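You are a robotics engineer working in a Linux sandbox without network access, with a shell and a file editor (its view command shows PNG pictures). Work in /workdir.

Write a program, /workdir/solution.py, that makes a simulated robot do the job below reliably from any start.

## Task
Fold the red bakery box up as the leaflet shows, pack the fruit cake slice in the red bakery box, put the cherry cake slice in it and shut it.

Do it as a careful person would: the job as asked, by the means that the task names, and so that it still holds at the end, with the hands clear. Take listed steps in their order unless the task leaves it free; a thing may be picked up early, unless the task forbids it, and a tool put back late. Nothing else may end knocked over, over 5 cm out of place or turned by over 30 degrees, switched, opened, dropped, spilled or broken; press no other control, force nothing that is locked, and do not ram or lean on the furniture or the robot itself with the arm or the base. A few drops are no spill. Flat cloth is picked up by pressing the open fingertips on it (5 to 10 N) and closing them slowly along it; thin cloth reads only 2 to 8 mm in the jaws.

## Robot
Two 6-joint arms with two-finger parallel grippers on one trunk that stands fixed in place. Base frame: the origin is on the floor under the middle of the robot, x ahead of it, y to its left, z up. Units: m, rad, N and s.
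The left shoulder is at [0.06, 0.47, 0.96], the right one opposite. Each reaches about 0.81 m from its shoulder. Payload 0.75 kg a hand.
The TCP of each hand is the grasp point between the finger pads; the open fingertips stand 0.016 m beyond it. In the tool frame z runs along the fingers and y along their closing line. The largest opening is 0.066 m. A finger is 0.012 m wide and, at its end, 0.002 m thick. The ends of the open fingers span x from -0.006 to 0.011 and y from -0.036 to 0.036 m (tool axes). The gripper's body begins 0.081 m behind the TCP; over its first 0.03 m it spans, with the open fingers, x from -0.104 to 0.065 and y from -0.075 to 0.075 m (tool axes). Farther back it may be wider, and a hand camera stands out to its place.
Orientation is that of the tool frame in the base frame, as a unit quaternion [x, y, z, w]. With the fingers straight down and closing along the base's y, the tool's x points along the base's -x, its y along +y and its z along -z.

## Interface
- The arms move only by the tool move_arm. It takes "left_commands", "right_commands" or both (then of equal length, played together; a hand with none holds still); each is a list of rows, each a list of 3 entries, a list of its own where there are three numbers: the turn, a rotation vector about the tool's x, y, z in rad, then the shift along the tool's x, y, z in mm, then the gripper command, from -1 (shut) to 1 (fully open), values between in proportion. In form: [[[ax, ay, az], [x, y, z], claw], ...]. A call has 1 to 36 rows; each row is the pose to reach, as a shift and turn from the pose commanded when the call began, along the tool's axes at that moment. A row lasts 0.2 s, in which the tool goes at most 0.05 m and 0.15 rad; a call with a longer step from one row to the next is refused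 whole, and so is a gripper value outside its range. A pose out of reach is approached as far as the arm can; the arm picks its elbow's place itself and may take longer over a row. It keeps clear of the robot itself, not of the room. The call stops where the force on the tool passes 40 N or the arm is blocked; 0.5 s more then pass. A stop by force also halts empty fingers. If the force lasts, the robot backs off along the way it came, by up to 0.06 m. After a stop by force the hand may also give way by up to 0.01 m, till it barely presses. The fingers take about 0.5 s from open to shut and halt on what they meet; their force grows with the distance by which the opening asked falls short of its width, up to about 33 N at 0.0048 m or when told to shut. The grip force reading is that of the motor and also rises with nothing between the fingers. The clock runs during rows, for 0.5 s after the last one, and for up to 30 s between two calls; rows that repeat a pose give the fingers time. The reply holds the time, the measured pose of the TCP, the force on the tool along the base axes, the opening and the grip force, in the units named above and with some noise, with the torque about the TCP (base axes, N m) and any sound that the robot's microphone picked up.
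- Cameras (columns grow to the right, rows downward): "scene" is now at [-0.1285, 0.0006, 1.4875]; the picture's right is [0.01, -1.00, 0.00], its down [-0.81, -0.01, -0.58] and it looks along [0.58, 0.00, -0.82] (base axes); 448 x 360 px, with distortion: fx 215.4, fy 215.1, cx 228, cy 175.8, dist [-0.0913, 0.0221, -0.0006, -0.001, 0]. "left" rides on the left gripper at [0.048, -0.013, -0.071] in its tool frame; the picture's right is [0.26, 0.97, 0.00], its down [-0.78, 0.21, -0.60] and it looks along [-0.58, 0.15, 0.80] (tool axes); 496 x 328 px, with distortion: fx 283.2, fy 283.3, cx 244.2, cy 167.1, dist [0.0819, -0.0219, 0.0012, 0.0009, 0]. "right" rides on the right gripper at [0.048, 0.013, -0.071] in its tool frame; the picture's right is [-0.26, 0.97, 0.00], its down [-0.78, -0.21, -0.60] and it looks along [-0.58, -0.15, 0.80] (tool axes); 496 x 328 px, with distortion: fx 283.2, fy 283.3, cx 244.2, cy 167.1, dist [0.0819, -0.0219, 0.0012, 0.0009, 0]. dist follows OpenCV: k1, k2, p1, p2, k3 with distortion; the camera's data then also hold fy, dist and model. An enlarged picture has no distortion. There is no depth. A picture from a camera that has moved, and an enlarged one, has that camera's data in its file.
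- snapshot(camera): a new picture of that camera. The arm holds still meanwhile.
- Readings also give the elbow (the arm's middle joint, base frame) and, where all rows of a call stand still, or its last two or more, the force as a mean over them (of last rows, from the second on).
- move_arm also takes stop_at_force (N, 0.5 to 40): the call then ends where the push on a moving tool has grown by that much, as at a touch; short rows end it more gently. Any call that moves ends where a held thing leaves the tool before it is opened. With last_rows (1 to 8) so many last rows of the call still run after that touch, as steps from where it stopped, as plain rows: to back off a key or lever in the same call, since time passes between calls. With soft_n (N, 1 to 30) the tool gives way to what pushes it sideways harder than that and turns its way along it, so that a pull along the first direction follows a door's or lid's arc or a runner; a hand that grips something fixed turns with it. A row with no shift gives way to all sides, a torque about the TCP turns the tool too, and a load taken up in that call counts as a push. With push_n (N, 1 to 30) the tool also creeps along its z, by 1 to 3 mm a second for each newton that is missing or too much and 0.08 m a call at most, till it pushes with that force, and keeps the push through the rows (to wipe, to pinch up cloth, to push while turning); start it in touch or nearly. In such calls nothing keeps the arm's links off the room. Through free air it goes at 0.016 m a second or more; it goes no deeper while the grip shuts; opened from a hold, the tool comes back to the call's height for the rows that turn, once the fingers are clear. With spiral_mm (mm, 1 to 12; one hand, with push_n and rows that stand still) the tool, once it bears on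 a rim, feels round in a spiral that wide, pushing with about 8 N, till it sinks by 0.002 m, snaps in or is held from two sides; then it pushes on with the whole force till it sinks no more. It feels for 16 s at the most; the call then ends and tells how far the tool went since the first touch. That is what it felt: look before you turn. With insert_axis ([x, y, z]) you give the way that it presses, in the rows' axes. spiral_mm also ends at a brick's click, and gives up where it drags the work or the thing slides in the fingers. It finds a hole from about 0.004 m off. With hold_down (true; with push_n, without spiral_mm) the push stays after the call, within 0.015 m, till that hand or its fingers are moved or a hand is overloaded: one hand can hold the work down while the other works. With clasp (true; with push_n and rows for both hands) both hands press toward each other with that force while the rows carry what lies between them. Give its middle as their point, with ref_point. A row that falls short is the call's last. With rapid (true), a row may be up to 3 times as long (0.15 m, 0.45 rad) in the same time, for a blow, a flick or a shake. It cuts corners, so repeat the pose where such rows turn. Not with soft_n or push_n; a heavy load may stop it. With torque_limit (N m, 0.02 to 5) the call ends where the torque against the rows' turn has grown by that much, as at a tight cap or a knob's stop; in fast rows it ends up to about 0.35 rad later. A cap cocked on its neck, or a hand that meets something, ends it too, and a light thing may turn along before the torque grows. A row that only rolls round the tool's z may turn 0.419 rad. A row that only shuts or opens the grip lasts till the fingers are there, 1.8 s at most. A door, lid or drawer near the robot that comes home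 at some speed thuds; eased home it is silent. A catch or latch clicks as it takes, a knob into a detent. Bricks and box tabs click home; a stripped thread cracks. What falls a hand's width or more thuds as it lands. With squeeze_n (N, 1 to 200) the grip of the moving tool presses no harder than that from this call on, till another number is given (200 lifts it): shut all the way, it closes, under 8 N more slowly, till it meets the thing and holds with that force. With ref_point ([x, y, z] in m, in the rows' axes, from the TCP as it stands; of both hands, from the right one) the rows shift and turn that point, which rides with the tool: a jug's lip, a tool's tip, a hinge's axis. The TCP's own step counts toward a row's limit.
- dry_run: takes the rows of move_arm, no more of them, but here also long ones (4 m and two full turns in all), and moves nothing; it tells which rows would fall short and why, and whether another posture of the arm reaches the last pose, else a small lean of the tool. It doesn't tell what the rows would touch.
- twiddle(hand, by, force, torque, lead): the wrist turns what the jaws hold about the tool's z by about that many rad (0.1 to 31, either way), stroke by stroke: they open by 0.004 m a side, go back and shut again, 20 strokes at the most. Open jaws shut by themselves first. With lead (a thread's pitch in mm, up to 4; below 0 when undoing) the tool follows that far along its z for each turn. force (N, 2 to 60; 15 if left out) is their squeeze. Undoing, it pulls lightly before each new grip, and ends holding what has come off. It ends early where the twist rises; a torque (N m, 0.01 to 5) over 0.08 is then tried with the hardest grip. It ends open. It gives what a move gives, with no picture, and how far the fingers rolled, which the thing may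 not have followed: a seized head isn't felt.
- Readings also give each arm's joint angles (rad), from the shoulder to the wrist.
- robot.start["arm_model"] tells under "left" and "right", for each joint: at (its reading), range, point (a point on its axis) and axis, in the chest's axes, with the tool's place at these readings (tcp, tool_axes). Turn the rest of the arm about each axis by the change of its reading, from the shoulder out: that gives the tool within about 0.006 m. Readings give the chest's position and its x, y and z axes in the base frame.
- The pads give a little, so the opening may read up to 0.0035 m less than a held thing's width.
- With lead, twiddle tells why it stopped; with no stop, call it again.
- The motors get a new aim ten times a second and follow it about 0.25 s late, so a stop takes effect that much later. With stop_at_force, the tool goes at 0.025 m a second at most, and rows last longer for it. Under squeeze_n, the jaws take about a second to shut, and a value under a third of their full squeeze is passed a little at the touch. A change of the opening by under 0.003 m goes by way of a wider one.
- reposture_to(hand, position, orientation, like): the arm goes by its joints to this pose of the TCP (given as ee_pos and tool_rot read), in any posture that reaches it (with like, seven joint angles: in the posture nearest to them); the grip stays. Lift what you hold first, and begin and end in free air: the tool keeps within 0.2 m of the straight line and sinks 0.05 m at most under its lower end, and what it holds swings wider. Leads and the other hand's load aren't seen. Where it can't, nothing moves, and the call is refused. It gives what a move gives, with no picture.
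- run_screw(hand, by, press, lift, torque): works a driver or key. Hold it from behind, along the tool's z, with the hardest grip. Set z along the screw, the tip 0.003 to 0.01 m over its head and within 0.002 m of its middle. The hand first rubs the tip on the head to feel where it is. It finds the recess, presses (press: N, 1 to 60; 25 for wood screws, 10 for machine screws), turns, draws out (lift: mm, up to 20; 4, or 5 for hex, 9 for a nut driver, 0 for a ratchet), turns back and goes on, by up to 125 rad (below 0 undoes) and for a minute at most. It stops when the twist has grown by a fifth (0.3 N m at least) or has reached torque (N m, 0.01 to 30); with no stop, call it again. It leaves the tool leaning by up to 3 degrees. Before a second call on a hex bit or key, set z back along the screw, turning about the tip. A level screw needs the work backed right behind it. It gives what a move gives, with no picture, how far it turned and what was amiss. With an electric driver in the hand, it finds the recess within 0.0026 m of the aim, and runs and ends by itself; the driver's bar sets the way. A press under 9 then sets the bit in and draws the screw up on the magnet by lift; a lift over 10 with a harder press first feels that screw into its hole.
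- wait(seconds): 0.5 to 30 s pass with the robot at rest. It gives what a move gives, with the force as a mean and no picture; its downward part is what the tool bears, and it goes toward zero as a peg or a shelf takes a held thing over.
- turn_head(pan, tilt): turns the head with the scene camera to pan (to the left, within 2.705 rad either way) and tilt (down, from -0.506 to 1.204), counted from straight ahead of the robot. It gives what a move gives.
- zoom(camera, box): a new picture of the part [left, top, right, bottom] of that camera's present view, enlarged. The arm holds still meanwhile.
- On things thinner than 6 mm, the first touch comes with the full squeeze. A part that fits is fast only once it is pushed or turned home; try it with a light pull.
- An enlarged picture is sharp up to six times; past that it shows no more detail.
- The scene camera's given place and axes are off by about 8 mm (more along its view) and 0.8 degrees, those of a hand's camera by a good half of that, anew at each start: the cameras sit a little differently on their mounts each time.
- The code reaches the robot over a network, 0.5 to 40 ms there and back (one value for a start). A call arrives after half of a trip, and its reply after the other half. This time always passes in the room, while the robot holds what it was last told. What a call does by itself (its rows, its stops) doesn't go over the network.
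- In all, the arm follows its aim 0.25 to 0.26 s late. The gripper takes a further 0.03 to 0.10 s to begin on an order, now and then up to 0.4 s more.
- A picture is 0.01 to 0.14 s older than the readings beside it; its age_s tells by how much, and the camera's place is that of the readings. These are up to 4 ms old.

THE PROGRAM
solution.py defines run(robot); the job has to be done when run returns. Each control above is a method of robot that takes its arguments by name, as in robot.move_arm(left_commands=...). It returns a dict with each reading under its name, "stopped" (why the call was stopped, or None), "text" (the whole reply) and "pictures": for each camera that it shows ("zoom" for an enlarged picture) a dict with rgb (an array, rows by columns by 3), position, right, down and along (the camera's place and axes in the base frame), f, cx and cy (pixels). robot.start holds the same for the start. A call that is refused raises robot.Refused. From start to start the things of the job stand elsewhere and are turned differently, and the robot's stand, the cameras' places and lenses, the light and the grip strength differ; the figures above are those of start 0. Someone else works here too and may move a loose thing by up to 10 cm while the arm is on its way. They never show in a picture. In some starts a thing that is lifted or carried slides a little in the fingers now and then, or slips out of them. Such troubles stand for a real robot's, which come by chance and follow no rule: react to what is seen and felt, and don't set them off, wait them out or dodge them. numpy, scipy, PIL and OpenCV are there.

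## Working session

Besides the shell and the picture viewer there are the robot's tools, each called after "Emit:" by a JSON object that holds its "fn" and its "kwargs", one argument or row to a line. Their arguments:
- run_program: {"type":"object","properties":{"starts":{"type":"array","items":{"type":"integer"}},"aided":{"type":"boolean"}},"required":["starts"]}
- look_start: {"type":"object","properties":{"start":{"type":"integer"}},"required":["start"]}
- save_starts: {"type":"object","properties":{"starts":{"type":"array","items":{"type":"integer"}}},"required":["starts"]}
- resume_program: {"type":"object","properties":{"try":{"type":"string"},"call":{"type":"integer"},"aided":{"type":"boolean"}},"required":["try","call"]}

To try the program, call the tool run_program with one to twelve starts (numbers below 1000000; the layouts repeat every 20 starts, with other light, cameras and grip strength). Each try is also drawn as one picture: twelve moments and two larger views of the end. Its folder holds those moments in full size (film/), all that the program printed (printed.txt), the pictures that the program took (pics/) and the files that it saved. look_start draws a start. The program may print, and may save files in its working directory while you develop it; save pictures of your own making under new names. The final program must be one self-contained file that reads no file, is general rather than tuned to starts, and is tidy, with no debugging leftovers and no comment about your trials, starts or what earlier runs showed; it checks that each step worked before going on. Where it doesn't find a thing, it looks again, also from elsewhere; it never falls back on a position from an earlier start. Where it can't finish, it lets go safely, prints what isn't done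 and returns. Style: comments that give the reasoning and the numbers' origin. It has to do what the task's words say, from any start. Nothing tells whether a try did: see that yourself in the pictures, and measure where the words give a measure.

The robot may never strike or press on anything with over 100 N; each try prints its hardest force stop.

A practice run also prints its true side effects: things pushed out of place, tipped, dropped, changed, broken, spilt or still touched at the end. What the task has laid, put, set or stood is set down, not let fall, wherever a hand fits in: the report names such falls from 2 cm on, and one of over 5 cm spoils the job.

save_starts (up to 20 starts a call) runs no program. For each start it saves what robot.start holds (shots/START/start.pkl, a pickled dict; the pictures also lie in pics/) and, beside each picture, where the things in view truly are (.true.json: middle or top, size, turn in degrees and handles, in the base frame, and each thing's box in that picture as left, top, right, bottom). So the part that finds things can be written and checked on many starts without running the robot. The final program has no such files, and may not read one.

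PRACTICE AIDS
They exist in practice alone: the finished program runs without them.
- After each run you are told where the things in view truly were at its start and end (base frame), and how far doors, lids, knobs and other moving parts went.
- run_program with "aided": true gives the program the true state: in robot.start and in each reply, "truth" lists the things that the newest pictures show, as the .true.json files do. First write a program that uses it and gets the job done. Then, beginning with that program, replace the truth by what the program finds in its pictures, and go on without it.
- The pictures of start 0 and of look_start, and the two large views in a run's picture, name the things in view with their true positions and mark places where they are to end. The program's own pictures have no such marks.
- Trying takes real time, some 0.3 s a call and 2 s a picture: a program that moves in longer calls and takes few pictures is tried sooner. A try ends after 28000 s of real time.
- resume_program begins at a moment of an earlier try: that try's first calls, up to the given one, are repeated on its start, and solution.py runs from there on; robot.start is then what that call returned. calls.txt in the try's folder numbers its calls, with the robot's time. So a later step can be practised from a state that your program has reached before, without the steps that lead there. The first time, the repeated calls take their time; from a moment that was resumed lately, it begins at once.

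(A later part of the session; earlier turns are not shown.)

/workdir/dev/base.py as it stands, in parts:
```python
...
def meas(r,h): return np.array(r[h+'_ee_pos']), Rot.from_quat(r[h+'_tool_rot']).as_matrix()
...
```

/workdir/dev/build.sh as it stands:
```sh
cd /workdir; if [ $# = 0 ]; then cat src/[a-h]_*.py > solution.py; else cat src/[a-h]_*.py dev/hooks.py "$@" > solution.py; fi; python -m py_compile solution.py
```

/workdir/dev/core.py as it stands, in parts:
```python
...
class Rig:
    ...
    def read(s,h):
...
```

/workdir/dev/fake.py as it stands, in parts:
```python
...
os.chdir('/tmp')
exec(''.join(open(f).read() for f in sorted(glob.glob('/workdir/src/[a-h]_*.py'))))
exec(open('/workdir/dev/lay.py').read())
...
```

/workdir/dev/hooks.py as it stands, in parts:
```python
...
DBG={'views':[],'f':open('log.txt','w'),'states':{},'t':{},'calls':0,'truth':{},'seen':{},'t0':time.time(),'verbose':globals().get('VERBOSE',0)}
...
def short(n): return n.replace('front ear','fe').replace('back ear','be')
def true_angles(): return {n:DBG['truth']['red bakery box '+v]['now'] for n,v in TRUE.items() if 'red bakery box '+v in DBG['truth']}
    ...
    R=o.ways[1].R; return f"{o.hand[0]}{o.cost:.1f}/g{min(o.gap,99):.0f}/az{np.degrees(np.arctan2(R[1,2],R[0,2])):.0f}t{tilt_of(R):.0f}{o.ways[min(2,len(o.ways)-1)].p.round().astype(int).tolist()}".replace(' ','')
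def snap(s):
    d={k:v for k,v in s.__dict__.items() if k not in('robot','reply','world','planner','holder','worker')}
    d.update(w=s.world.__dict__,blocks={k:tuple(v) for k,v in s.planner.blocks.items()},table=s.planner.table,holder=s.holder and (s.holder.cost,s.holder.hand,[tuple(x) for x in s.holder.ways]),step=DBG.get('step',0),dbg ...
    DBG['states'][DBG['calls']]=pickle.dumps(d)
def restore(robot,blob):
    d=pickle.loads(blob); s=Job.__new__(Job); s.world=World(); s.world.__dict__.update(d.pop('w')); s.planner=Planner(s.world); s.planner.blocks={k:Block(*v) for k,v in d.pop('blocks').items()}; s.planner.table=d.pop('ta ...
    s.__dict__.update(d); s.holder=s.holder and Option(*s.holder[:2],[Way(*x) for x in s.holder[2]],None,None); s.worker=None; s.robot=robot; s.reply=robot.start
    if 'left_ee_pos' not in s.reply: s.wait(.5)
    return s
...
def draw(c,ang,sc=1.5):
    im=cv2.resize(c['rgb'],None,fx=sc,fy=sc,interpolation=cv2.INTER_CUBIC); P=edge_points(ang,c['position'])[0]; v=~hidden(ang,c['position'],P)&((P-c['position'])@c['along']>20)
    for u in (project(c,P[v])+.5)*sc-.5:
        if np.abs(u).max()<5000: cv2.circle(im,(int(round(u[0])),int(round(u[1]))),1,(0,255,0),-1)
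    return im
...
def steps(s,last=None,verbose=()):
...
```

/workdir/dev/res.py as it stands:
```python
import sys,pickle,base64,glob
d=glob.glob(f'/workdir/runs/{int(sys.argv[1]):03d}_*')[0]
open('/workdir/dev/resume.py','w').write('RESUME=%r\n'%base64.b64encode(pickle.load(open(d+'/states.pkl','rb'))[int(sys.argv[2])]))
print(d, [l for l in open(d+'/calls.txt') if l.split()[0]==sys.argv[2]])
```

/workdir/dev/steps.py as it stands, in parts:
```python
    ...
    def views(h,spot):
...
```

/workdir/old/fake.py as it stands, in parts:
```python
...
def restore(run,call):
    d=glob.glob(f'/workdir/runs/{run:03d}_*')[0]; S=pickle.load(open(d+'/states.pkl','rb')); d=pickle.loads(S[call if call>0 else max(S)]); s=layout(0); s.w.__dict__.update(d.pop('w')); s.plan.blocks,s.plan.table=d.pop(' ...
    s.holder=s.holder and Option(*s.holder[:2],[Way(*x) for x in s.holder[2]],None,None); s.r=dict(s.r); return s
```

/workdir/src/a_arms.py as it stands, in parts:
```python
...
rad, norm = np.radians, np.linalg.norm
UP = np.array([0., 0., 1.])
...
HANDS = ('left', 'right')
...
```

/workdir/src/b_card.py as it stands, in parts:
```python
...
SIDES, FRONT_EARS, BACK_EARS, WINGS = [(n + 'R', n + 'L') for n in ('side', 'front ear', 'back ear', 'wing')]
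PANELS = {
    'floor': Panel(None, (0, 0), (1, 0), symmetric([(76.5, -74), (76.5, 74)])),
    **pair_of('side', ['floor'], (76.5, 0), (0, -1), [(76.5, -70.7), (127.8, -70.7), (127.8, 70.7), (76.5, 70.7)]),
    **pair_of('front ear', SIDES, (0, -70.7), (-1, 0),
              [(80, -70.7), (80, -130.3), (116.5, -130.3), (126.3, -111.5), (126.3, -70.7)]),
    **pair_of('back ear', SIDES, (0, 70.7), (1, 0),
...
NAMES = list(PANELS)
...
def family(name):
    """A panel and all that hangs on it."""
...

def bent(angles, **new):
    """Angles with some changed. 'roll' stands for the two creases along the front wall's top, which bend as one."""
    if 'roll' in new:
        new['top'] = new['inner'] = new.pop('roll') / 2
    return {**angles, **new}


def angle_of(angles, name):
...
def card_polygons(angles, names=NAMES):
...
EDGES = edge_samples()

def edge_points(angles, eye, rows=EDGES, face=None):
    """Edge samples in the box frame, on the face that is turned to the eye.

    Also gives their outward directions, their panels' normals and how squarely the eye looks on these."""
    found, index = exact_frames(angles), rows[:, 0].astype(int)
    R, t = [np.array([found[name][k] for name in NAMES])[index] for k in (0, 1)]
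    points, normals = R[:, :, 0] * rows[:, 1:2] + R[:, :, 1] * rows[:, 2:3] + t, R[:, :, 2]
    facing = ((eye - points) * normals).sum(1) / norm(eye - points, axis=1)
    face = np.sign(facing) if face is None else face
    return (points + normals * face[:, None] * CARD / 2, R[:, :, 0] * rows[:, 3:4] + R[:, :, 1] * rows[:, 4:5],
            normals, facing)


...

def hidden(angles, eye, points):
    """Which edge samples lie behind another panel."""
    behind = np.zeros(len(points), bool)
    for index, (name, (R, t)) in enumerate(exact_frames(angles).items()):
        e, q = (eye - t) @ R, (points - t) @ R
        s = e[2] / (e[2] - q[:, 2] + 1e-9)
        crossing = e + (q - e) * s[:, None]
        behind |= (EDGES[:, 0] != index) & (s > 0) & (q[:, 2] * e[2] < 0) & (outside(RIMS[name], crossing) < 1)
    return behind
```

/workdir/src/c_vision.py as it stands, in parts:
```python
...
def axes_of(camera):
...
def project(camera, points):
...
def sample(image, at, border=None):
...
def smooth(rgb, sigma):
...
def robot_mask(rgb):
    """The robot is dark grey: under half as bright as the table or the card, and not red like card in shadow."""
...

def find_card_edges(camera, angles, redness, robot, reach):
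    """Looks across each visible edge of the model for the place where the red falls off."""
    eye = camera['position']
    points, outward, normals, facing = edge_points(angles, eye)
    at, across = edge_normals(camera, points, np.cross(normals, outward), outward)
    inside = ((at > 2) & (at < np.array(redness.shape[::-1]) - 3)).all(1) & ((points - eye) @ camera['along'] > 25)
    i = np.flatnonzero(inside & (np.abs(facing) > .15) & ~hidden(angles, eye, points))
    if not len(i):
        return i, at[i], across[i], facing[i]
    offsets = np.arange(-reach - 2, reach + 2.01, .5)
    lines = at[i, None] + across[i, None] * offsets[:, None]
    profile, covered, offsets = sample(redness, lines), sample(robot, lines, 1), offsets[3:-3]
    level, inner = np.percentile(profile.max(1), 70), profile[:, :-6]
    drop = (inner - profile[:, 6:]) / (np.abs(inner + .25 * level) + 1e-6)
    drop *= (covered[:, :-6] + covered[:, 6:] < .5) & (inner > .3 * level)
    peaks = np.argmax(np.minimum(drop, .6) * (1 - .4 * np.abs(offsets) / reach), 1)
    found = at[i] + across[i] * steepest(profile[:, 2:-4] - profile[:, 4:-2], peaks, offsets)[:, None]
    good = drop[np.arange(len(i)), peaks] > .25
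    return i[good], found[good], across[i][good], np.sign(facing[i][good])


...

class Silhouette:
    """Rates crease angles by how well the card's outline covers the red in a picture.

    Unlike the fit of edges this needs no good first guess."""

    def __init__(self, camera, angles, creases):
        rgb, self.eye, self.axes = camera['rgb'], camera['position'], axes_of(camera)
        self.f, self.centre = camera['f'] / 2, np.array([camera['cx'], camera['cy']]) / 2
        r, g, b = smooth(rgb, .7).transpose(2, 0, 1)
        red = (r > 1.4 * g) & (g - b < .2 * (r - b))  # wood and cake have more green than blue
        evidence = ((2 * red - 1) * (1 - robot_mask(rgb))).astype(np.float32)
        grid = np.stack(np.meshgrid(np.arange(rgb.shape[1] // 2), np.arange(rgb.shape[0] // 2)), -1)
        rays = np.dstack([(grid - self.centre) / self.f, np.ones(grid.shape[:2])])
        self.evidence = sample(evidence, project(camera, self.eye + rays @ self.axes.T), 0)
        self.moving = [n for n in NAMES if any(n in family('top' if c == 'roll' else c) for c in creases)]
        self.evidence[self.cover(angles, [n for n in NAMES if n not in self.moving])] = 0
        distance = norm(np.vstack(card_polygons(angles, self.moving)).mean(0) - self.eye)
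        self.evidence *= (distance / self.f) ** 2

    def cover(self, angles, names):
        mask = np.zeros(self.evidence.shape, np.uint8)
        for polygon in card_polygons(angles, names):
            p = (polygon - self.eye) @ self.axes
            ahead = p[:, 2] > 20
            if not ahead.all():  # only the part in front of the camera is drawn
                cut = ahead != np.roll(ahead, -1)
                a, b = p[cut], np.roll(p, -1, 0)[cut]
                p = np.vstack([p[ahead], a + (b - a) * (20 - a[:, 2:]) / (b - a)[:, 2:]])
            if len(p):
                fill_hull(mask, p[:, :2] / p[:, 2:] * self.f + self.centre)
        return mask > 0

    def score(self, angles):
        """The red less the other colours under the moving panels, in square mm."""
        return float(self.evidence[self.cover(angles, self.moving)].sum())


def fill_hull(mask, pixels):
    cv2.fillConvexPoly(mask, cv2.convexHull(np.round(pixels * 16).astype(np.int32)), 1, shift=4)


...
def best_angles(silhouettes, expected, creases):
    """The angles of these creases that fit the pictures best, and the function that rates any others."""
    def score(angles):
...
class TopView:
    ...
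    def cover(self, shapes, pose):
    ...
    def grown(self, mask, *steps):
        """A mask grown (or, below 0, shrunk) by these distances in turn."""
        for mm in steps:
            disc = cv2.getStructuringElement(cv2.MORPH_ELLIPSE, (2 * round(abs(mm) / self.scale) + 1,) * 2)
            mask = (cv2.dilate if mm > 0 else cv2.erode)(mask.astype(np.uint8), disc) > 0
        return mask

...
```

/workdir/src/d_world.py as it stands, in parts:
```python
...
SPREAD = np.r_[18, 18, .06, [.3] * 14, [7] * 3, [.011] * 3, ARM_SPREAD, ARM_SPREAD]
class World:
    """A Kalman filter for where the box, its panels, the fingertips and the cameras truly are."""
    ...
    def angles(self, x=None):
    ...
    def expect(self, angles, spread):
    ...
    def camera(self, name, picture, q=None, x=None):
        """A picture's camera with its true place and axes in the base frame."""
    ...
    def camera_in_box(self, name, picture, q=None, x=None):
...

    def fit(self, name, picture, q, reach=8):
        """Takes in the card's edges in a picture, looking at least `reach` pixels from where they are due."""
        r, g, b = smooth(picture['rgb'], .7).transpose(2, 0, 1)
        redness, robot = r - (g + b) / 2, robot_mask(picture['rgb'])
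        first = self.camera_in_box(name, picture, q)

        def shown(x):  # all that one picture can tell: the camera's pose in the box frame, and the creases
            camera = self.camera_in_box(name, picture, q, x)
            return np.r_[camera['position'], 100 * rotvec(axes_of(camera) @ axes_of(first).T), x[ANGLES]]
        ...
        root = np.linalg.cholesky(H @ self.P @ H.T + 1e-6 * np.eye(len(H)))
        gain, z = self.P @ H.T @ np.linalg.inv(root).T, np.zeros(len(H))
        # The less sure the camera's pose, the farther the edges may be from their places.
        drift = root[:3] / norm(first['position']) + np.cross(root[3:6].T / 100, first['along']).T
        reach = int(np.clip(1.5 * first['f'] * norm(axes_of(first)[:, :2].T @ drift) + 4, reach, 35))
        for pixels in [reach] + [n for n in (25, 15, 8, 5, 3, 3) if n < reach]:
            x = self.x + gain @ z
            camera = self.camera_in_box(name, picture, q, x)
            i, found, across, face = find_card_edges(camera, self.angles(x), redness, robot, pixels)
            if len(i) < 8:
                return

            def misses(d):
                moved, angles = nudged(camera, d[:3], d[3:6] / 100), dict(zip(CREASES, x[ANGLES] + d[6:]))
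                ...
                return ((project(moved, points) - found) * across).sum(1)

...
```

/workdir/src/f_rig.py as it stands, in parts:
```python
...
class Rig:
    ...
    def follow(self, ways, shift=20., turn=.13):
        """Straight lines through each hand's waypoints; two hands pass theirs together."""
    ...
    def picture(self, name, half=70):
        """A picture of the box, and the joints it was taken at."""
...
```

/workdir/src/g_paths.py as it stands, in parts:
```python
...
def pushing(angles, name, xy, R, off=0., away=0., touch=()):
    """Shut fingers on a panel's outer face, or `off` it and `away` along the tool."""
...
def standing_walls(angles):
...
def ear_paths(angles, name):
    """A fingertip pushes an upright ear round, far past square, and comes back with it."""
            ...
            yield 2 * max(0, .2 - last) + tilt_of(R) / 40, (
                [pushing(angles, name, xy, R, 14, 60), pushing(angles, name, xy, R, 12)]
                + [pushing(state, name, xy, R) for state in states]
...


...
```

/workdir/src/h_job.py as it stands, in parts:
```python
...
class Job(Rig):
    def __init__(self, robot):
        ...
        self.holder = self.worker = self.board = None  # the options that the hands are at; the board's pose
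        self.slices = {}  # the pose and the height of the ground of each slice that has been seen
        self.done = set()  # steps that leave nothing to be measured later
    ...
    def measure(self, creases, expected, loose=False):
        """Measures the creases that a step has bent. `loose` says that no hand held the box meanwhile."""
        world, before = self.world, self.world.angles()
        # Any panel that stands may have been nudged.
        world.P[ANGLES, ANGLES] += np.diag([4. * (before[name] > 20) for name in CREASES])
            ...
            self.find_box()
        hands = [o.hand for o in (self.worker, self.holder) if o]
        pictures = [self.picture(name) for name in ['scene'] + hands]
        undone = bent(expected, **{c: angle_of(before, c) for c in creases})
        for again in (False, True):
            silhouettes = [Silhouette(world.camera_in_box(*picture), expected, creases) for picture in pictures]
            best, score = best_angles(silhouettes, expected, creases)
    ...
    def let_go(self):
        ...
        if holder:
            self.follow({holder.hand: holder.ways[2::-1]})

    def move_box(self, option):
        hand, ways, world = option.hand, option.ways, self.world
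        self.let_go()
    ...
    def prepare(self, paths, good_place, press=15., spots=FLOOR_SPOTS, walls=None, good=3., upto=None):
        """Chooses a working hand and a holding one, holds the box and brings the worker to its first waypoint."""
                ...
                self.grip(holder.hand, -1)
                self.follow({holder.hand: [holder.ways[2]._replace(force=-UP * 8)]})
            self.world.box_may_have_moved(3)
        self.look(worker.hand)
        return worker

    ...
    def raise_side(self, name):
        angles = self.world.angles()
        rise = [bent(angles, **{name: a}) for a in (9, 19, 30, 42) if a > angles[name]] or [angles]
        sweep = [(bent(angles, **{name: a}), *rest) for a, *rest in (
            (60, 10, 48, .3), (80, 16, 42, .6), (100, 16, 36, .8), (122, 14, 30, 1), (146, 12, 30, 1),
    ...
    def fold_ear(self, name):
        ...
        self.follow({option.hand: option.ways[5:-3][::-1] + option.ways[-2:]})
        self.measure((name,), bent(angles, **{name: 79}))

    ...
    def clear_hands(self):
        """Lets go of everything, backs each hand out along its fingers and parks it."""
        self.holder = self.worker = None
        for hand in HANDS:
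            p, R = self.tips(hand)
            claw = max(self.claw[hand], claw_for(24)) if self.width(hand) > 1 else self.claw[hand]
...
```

View /workdir/pics/m.png

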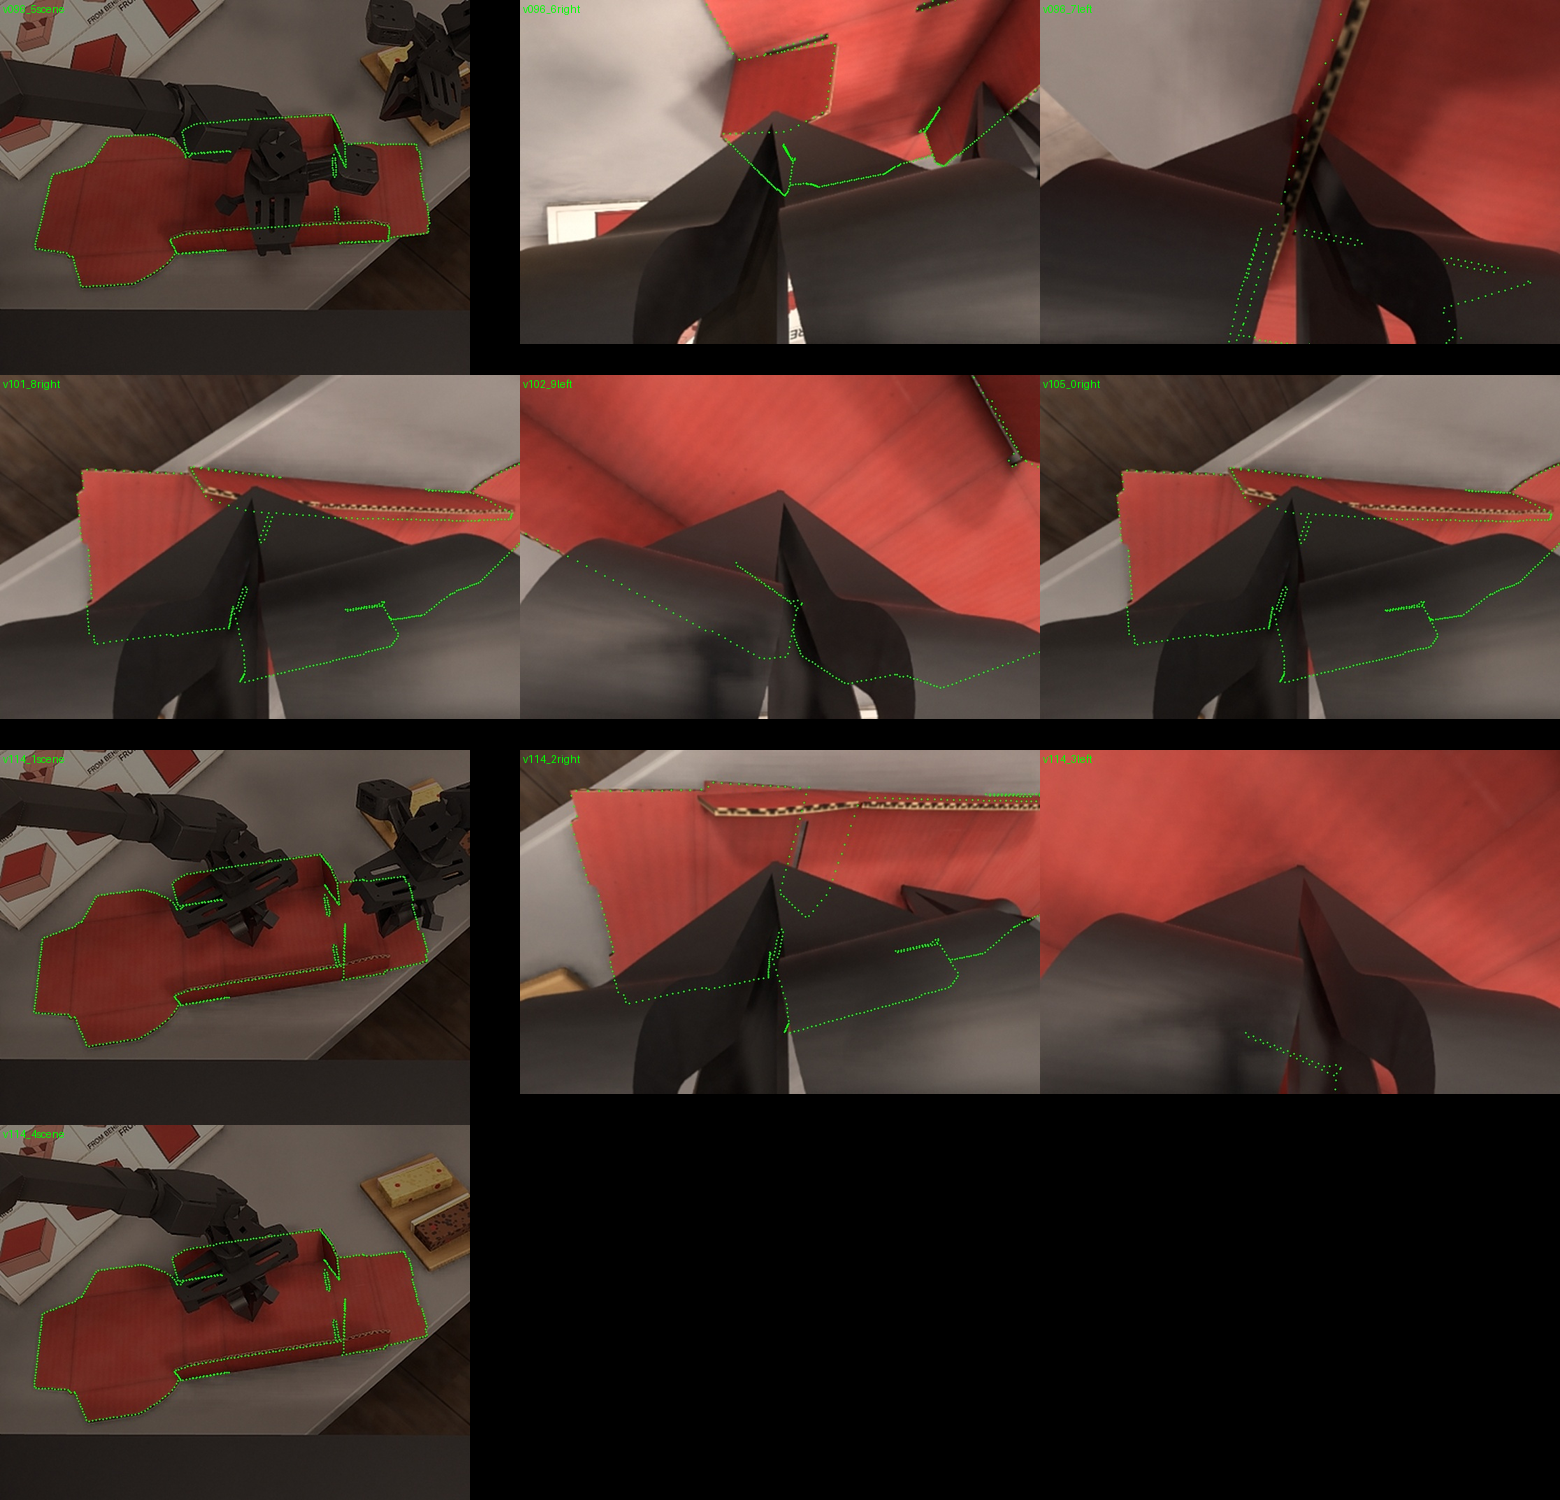

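```bash
cd /workdir; cat > dev/offl.py <<'E'
import os,glob,pickle,time,sys
os.chdir('/tmp')
exec(''.join(open(f).read() for f in sorted(glob.glob('/workdir/src/[a-h]_*.py'))))
exec(open('/workdir/dev/hooks.py').read().split('def snap(s)')[0])
print=_print
def load(run):
    V,M=pickle.load(open(glob.glob(f'/workdir/runs/{run:03d}_*')[0]+'/views.pkl','rb')) if isinstance(run,int) else pickle.load(open(f'/workdir/runs/{run}/views.pkl','rb'))
    return V,M or []
def pic(v):
    c=v[2]
    if c['rgb'].ndim<3: c={**c,'rgb':cv2.imdecode(c['rgb'],1)}
    return v[1],c,v[3]
def world_at(v):
    w=World(); w.x,w.P,w.mount=v[4].copy(),v[5].astype(float),v[7]; w.P=(w.P+w.P.T)/2+1e-9*np.diag(SPREAD**2); return w
def tang(v,base):
    DBG['truth']=v[6]; return {**base,**true_angles()}
def draw(c,ang,sc=1.5):
    im=cv2.resize(c['rgb'],None,fx=sc,fy=sc,interpolation=cv2.INTER_CUBIC); P=edge_points(ang,c['position'])[0]; v=~hidden(ang,c['position'],P)&((P-c['position'])@c['along']>20)
    for u in (project(c,P[v])+.5)*sc-.5:
        if np.abs(u).max()<5000: cv2.circle(im,(int(round(u[0])),int(round(u[1]))),1,(0,255,0),-1)
    return im
def grid(ims,cols,name='m'):
    h,w=max(i.shape[0] for i in ims),max(i.shape[1] for i in ims); rows=-(-len(ims)//cols); o=np.zeros((rows*h,cols*w,3),np.uint8)
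    for k,i in enumerate(ims): o[k//cols*h:k//cols*h+i.shape[0],k%cols*w:k%cols*w+i.shape[1]]=i if i.ndim==3 else i[...,None]
    cv2.imwrite(f'/workdir/pics/{name}.png',o[...,::-1])
E
cat > /tmp/t3.py <<'E'
exec(open('/workdir/dev/offl.py').read())
V,M=load(68); ims=[]
for v in [v for v in V if v[0] in (96,114) and v[1]!='left'][:5]:
    name,c,q=pic(v); rgb=c['rgb']; w=world_at(v); cam=w.camera_in_box(name,c,q)
    r,g,b=smooth(rgb,1.).transpose(2,0,1)
    pale=np.clip((g+4)/(r+4),0,.8); k=int(cam['f']*9/norm(cam['position']-[0,-80,50]))|1
    top=cv2.morphologyEx(pale,cv2.MORPH_TOPHAT,cv2.getStructuringElement(cv2.MORPH_ELLIPSE,(k,k)))*(1-robot_mask(rgb))
    print(k,rgb.shape); ims+=[rgb,np.clip(top*1000,0,255).astype(np.uint8)]
grid(ims,4)
E
python /tmp/t3.py
```

```text
7 (358, 448, 3)
17 (328, 496, 3)
7 (358, 448, 3)
15 (328, 496, 3)
7 (358, 448, 3)
```

View /workdir/pics/m.png

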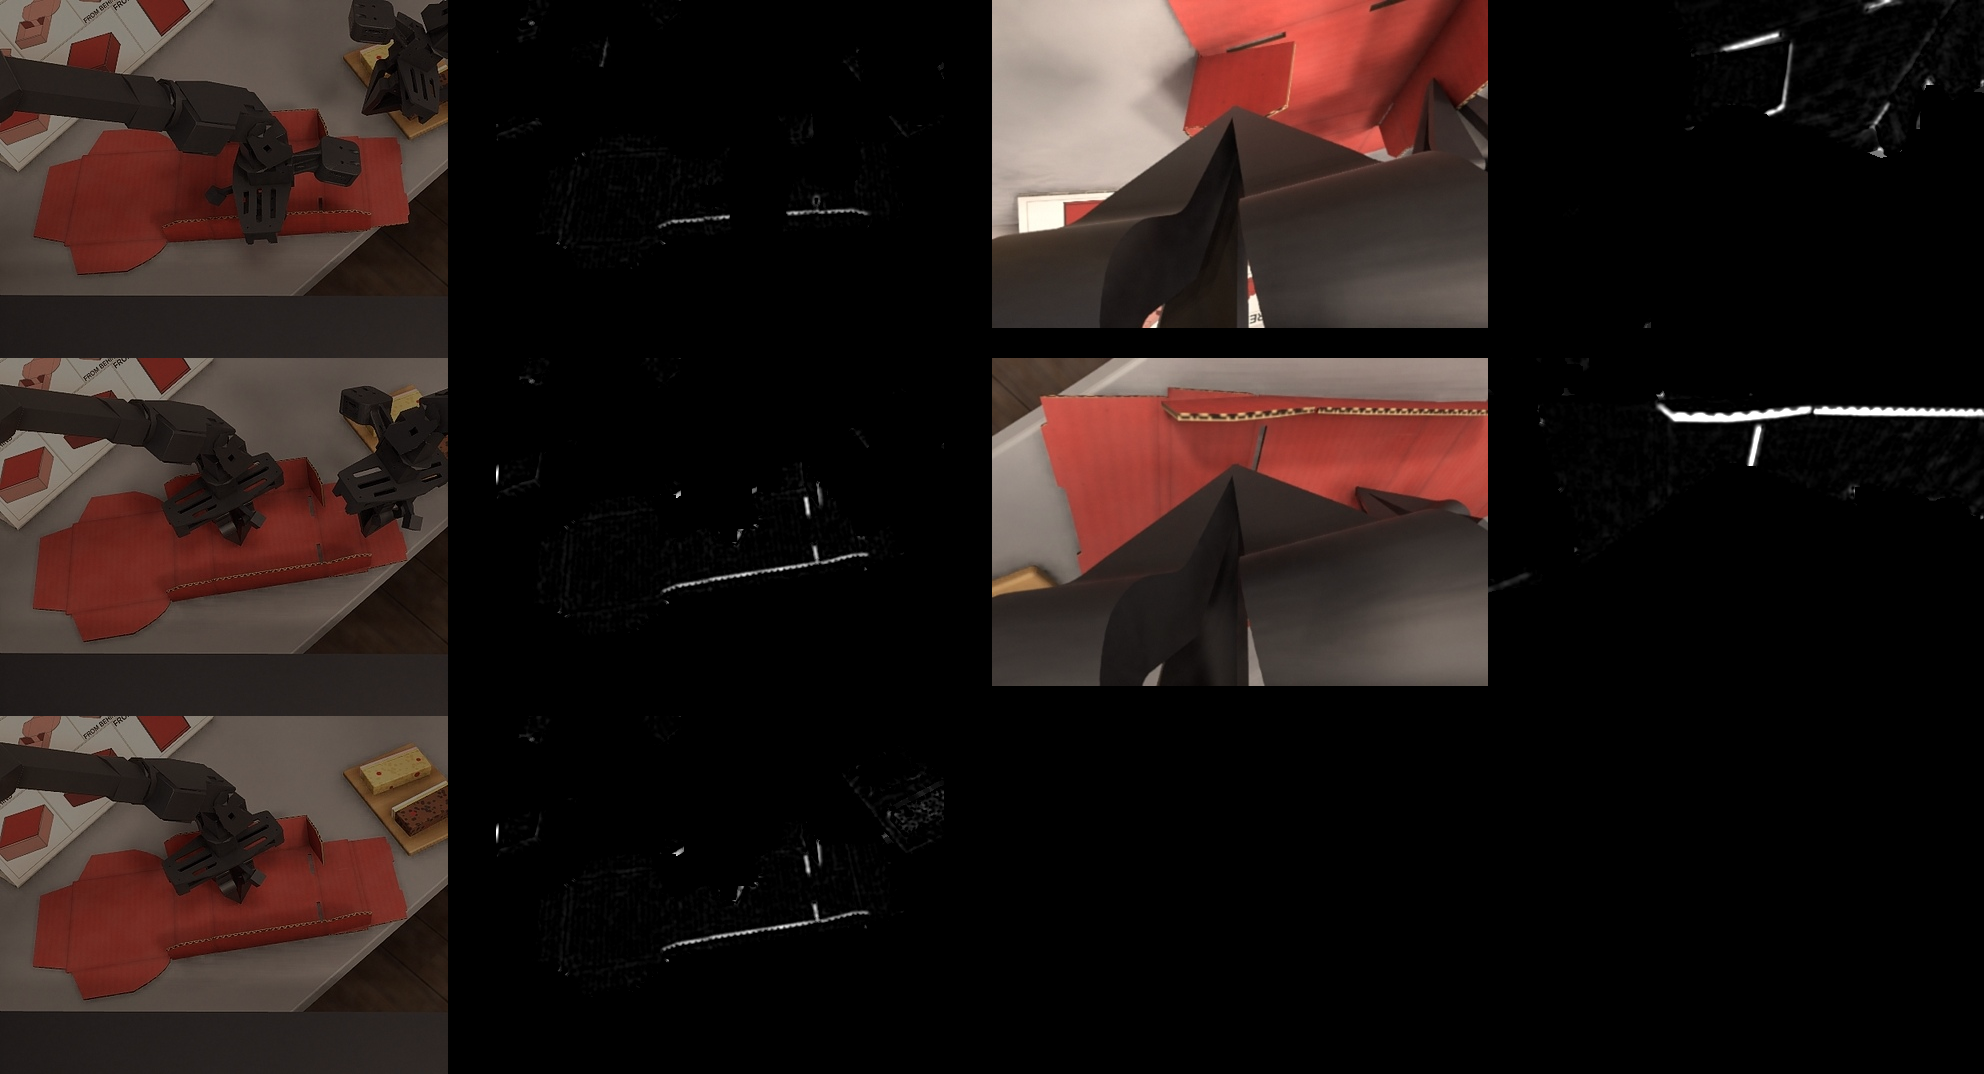

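```bash
cd /workdir; cat > dev/ed.py <<'E'
def sub(f,a,b):
    f='/workdir/src/'+{'a':'a_arms','b':'b_card','c':'c_vision','d':'d_world','e':'e_planner','f':'f_rig','g':'g_paths','h':'h_job'}[f]+'.py' if len(f)==1 else f
    s=open(f).read(); assert s.count(a)==1,(f,a,s.count(a)); open(f,'w').write(s.replace(a,b))
def between(f,a,b,new):
    f='/workdir/src/'+{'a':'a_arms','b':'b_card','c':'c_vision','d':'d_world','e':'e_planner','f':'f_rig','g':'g_paths','h':'h_job'}[f]+'.py' if len(f)==1 else f
    s=open(f).read(); assert s.count(a)==1,(f,a,s.count(a)); i=s.index(a); j=s.index(b,i) if b else len(s); open(f,'w').write(s[:i]+new+s[j:])
E
python - <<'E'
exec(open('/workdir/dev/ed.py').read())
sub('b','def hidden(angles, eye, points):','def hidden(angles, eye, points, rows=EDGES):')
sub('b','behind |= (EDGES[:, 0] != index)','behind |= (rows[:, 0] != index)')
between('c','class Silhouette:','    def cover(self, angles, names):','''class Silhouette:
    """Rates crease angles by how well the card's outline covers the red in a picture. Where red stands before red,
    the pale cut edges tell instead. Unlike the fit of edges this needs no good first guess."""

    def __init__(self, camera, angles, creases):
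        rgb, self.camera, self.eye, self.axes = camera['rgb'], camera, camera['position'], axes_of(camera)
        self.f, self.centre = camera['f'] / 2, np.array([camera['cx'], camera['cy']]) / 2
        self.moving = [n for n in NAMES if any(n in family('top' if c == 'roll' else c) for c in creases)]
        mm = camera['f'] / norm(np.vstack(card_polygons(angles, self.moving)).mean(0) - self.eye)
        r, g, b = smooth(rgb, .8).transpose(2, 0, 1)
        red, free = (r > 1.4 * g) & (g - b < .2 * (r - b)), 1 - robot_mask(rgb)  # wood and cake are yellower
        grid = np.stack(np.meshgrid(np.arange(rgb.shape[1] // 2), np.arange(rgb.shape[0] // 2)), -1)
        rays = np.dstack([(grid - self.centre) / self.f, np.ones(grid.shape[:2])])
        self.areas = sample((2 * np.float32(red) - 1) * free, project(camera, self.eye + rays @ self.axes.T), 0)
        self.areas *= (2 / mm) ** 2 * ~self.cover(angles, [n for n in NAMES if n not in self.moving])

        pale = cv2.morphologyEx(np.minimum((g + 4) / (r + 4), .8), cv2.MORPH_TOPHAT, disc(5 * mm))
        lines = smooth(cv2.dilate(np.clip(pale * 10 - .4, 0, 1) * free, disc(1.5 * mm)), 1.5 * mm)
        self.lines = lines - .3 * free * cv2.erode(np.float32(red), disc(3 * mm))
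        own = np.isin(EDGES[:, 0], [NAMES.index(name) for name in self.moving])
        self.rows = EDGES[own]
        for at in self.cut_edges(angles, EDGES[~own])[0]:  # lines that the other panels account for
            cv2.circle(self.lines, np.int32(at).tolist(), round(4 * mm), 0, -1)

    def cut_edges(self, angles, rows):
        """Where the edges that are in sight show, and how squarely their cut faces are turned to the eye."""
        points, outward = edge_points(angles, self.eye, rows, np.zeros(len(rows)))[:2]
        rays = points - self.eye
        seen = (rays @ self.axes[:, 2] > 20) & ~hidden(angles, self.eye, points, rows)
        return project(self.camera, points[seen]), -((outward * rays).sum(1) / norm(rays, axis=1))[seen]

''')
sub('c',"mask = np.zeros(self.evidence.shape, np.uint8)\n        for polygon","mask = np.zeros(self.areas.shape, np.uint8)\n        for polygon")
between('c','''        """The red less the other colours under''','def fill_hull','''        """The red less the other colours under the moving panels, in square mm; a line counts as 12 mm wide."""
        at, squareness = self.cut_edges(angles, self.rows)
        lines = sample(self.lines, at[None], 0)[0] @ np.clip(2.5 * squareness, 0, 1) if len(at) else 0
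        return float(self.areas[self.cover(angles, self.moving)].sum() + 4 * 12 * lines)


def disc(radius):
    return cv2.getStructuringElement(cv2.MORPH_ELLIPSE, (2 * round(radius) + 1,) * 2)


''')
sub('c','''            disc = cv2.getStructuringElement(cv2.MORPH_ELLIPSE, (2 * round(abs(mm) / self.scale) + 1,) * 2)
            mask = (cv2.dilate if mm > 0 else cv2.erode)(mask.astype(np.uint8), disc) > 0''','''            mask = (cv2.dilate if mm > 0 else cv2.erode)(mask.astype(np.uint8), disc(abs(mm) / self.scale)) > 0''')
sub('h','''        self.slices = {}  #''','''        self.sprung = {}  # the angle that a side, held upright in the jaws, will spring back to
        self.slices = {}  #''')
sub('h','''            self.follow({holder.hand: holder.ways[2::-1]})
''','''            self.follow({holder.hand: holder.ways[2::-1]})
        self.world.expect(self.sprung, 3)
        self.sprung = {}
''')
sub('h','''                self.follow({holder.hand: [holder.ways[2]._replace(force=-UP * 8)]})
''','''                self.follow({holder.hand: [holder.ways[2]._replace(force=-UP * 8)]})
                self.sprung = {name: states[0][name] for name in SIDES if name in holder.ways[2].touch}
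                self.world.expect(dict.fromkeys(self.sprung, 90), 2)
''')
sub('h','''        world, before = self.world, self.world.angles()
        # Any panel''','''        hands = [o.hand for o in (self.worker, self.holder) if o]
        if self.sprung and 'lock' not in self.done:
            self.let_go()
        world, before = self.world, self.world.angles()
        # Any panel''')
sub('h','''        hands = [o.hand for o in (self.worker, self.holder) if o]
        pictures =''','''        pictures =''')
sub('h',"self.measure((name,), bent(angles, **{name: 79}))","self.measure((name,) if 'lock' in self.done else (side, name), bent(angles, **{name: 79}))")
sub('h',"""        angles = self.world.angles()
        option = self.prepare(ear_paths(angles, name), 'front' if name in FRONT_EARS else 'lid')
""","""        angles, side = self.world.angles(), PANELS[name].parent
        walls = tuple(wall for wall in standing_walls(angles) if wall != side or 'lock' in self.done)
        option = self.prepare(ear_paths(angles, name), 'front' if name in FRONT_EARS else 'lid', walls=walls)
""")
sub('h',"        self.holder = self.worker = None\n        for hand in HANDS:","        self.holder = self.worker = None\n        self.let_go()\n        for hand in HANDS:")
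sub('g',"[pushing(angles, name, xy, R, 14, 60), pushing(angles, name, xy, R, 12)]","[pushing(angles, name, xy, R, 18, 60), pushing(angles, name, xy, R, 16)]")
E
cat > dev/meas.py <<'E'
exec(open('/workdir/dev/offl.py').read())
def redo(V,m,creases=None,show=None):
    call,cr,expected,x,P,n0,n1,t=m; cr=creases or cr; vs=[v for v in V[n0:n1] if v[1]!='slice']; vs=[v for v in vs if v[0]==vs[-1][0]]; w=world_at(vs[0]); t0=time.time()
    S=[Silhouette(w.camera_in_box(*pic(v)),expected,cr) for v in vs]; best,score=best_angles(S,expected,cr); T={**expected,**{k:v for k,v in t.items()}}
    print(call,*[f"{short(c)} e{angle_of(expected,c):.0f} b{angle_of(best,c):.0f}({angle_of(T,c):.0f})" for c in cr],'score exp/best/true',*[round(score(a)) for a in (expected,best,bent(best,**{c:angle_of(T,c) for c in cr}))],f'{time.time()-t0:.1f}s')
    if show is not None: show+=[draw(w.camera_in_box(*pic(v)),best,1) for v in vs]
E
cat > /tmp/t4.py <<'E'
exec(open('/workdir/dev/meas.py').read())
V,M=load(68)
for m in M[:8]:
    cr=m[1]
    redo(V,m,(PANELS[cr[0]].parent,cr[0]) if 'ear' in cr[0] else None)
E
python /tmp/t4.py
```

```text
30 sideR e80 b6(4) score exp/best/true 9711 16652 16490 0.2s
43 sideR e80 b82(81) score exp/best/true 11619 12367 12353 0.1s
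71 sideL e80 b82(79) score exp/best/true 1990 2593 1346 0.2s
96 sideR e80 b74(72) feR e79 b76(77) score exp/best/true 2523 3165 3143 0.7s
114 sideL e88 b92(79) feL e79 b24(6) score exp/best/true 855 2955 -1241 1.0s
134 front e48 b-4(0) roll e46 b6(5) score exp/best/true 5027 12789 12579 1.1s
147 front e48 b0(0) roll e46 b10(7) score exp/best/true 4952 13331 13315 1.0s
161 front e48 b2(0) roll e46 b10(8) score exp/best/true 5739 21153 21078 1.1s
```

```bash
cd /workdir; python - <<'E'
exec(open('/workdir/dev/ed.py').read())
sub('b','''def bent(angles, **new):''','''def moved_by(creases):
    return [name for name in NAMES if any(name in family('top' if c == 'roll' else c) for c in creases)]


def edges_of(names):
    return np.isin(EDGES[:, 0], [NAMES.index(name) for name in names])


def bent(angles, **new):''')
s=open('src/b_card.py').read()
blk='''def edges_of(names):
    return np.isin(EDGES[:, 0], [NAMES.index(name) for name in names])


'''
s=s.replace(blk,'').replace('def edge_points(',blk+'def edge_points(')
open('src/b_card.py','w').write(s)
sub('c',"self.moving = [n for n in NAMES if any(n in family('top' if c == 'roll' else c) for c in creases)]","self.moving = moved_by(creases)")
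sub('c',"own = np.isin(EDGES[:, 0], [NAMES.index(name) for name in self.moving])","own = edges_of(self.moving)")
sub('c',"def find_card_edges(camera, angles, redness, robot, reach):","def find_card_edges(camera, angles, redness, robot, reach, without):")
sub('c',"~hidden(angles, eye, points))\n    if not len(i)","~hidden(angles, eye, points) & ~edges_of(without))\n    if not len(i)")
sub('d',"def fit(self, name, picture, q, reach=8):","def fit(self, name, picture, q, reach=8, without=()):")
sub('d',"redness, robot, pixels)","redness, robot, pixels, without)")
sub('h',"""        undone = bent(""","""        world.fit(*pictures[0], 20, moved_by(creases))
        undone = bent(""")
sub('dev/meas.py',"    S=[Sil","    w.fit(*pic(vs[0]),20,moved_by(cr)); vs=[v for i,v in enumerate(vs) if i==0 or len(v[2]['rgb'])!=len(vs[0][2]['rgb'])]\n    S=[Sil")
E
python /tmp/t4.py; cat > dev/e1.py <<'E'
LIMIT=2500
def test(s): steps(s,verbose=('front ear','flap','packing','shutting'))
E
python dev/res.py 68 81; sed -i 's/    s.__dict__.update(d); s.holder/    s.sprung={}; s.__dict__.update(d); s.holder/' dev/hooks.py; sh dev/build.sh dev/resume.py dev/e1.py
```

```text
30 sideR e80 b6(4) score exp/best/true 9574 16483 16310 0.2s
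43 sideR e80 b82(81) score exp/best/true 11648 12357 12297 0.2s
71 sideL e80 b80(79) score exp/best/true 2613 2613 2428 0.2s
96 sideR e80 b74(72) feR e79 b78(77) score exp/best/true 2568 3197 3141 0.8s
114 sideL e88 b80(79) feL e79 b6(6) score exp/best/true -2186 7894 7358 1.0s
134 front e48 b2(0) roll e46 b8(5) score exp/best/true 4810 13619 13541 1.1s
147 front e48 b4(0) roll e46 b10(7) score exp/best/true 4860 13390 13279 1.1s
161 front e48 b2(0) roll e46 b14(8) score exp/best/true 5717 21123 21002 1.2s
/workdir/runs/068_start0 ['81 113.1 s snapshot\n']
```

Emit:
{"fn": "resume_program", "kwargs": {
  "try": "runs/068_start0",
  "call": 81,
  "aided": true
}}

```text
start 0: the program ran to its end; ended at 666 s after 401 calls; force stops 1, the hardest at 40 N; side effects: sb fruit broken; picture: runs/069_start0/film.png
truly, at the start (base frame, m): red bakery box middle [0.351, 0.151, 0.741], turned 32.0 degrees; fruit cake slice middle [0.536, -0.107, 0.76], turned -56.0 degrees; red bakery box inside top [0.35, 0.153, 0.743], turned 32.0 degrees; cherry cake slice middle [0.613, -0.061, 0.76], turned -63.0 degrees; red bakery box back wall middle [0.298, 0.236, 0.741], turned to -0.0 degrees (shut 90.0, open 0.0); red bakery box left side middle [0.264, 0.097, 0.741], turned to -0.0 degrees (shut 90.0, open 0.0); red bakery box left back ear middle [0.212, 0.182, 0.741], turned to 0.0 degrees (shut 90.0, open 0.0); red bakery box front wall middle [0.404, 0.067, 0.741], turned to -0.0 degrees (shut 90.0, open 0.0); red bakery box right side middle [0.438, 0.205, 0.741], turned to -0.0 degrees (shut 90.0, open 0.0); red bakery box right back ear middle [0.385, 0.29, 0.741], turned to 0.0 degrees (shut 90.0, open 0.0); red bakery box left front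 ear middle [0.317, 0.013, 0.741], turned to -0.0 degrees (shut 90.0, open 0.0); red bakery box wall top middle [0.419, 0.042, 0.741], turned to -0.0 degrees (shut 90.0, open 0.0); red bakery box lid middle [0.248, 0.316, 0.741], turned to 0.0 degrees (shut 90.0, open 0.0); red bakery box right front ear middle [0.49, 0.12, 0.741], turned to -0.0 degrees (shut 90.0, open 0.0); red bakery box inner wall middle [0.434, 0.018, 0.741], turned to 0.0 degrees (shut 90.0, open 0.0); red bakery box right lid wing middle [0.324, 0.367, 0.741], turned to 0.0 degrees (shut 90.0, open 0.0)
truly, at the end (base frame, m): red bakery box middle [0.361, 0.037, 0.741], turned -2.0 degrees; fruit cake slice middle [0.383, 0.064, 0.753], turned -86.0 degrees; red bakery box inside top [0.361, 0.039, 0.743], turned -2.0 degrees; cherry cake slice middle [0.511, -0.11, 0.76], turned -65.0 degrees; red bakery box lid flap middle [0.369, 0.302, 0.807], turned to 50.5 degrees (shut 90.0, open 0.0); red bakery box left lid wing middle [0.294, 0.228, 0.787], turned to 88.0 degrees (shut 90.0, open 0.0); red bakery box right lid wing middle [0.438, 0.223, 0.787], turned to 92.6 degrees (shut 90.0, open 0.0); red bakery box lid middle [0.367, 0.228, 0.768], turned to 10.1 degrees (shut 90.0, open 0.0); red bakery box leaflet middle [0.633, 0.433, 0.873], turned -33.0 degrees; red bakery box right back ear middle [0.418, 0.113, 0.772], turned to 75.6 degrees (shut 90.0, open 0.0); red bakery box left back ear middle [0.31, 0.115, 0.772], turned to 79.2 degrees (shut 90.0, open 0.0); red bakery box inner wall middle [0.357, -0.083, 0.786], turned to 50.9 degrees (shut 90.0, open 0.0); red bakery box back wall middle [0.364, 0.137, 0.745], turned to 6.9 degrees (shut 90.0, open 0.0)
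truly, parts that move: red bakery box back wall turns from 90 (shut) to 0 (open) degrees: -0 at the start, -0.3 to 90.7 on the way, 6.9 at the end; red bakery box left side turns from 90 (shut) to 0 (open) degrees: -0 at the start, -0 to 135.7 on the way, 79.3 at the end; red bakery box left back ear turns from 90 (shut) to 0 (open) degrees: 0 at the start, -2.5 to 137.9 on the way, 79.2 at the end; red bakery box front wall turns from 90 (shut) to 0 (open) degrees: -0 at the start, -0 to 90.5 on the way, 16.1 at the end; red bakery box right side turns from 90 (shut) to 0 (open) degrees: -0 at the start, -0 to 139.6 on the way, 79.1 at the end; red bakery box right back ear turns from 90 (shut) to 0 (open) degrees: 0 at the start, -10.3 to 137.5 on the way, 75.6 at the end; red bakery box left front ear turns from 90 (shut) to 0 (open) degrees: -0 at the start, -2.5 to 142.8 on the way, 76.9 at the end; red bakery box wall top turns from 90 (shut) to 0 (open) degrees: -0 at the start, -0 to 96.8 on the way, 39 at the end
folding front earR: a pose was out of reach
folding front earL: stopped in row 7 (right hand): the force on the tool passed its limit at 40 N (the readings are from after the stop); the commanded pose is now the measured one
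packing the cherry cake slice: the jaws have missed the cherry cake slice
packing the cherry cake slice: the jaws have missed the cherry cake slice
packing the cherry cake slice: the jaws have missed the cherry cake slice
packing the cherry cake slice: the jaws have missed the cherry cake slice
packing the cherry cake slice: the jaws have missed the cherry cake slice
packing the cherry cake slice: the jaws have missed the cherry cake slice
```

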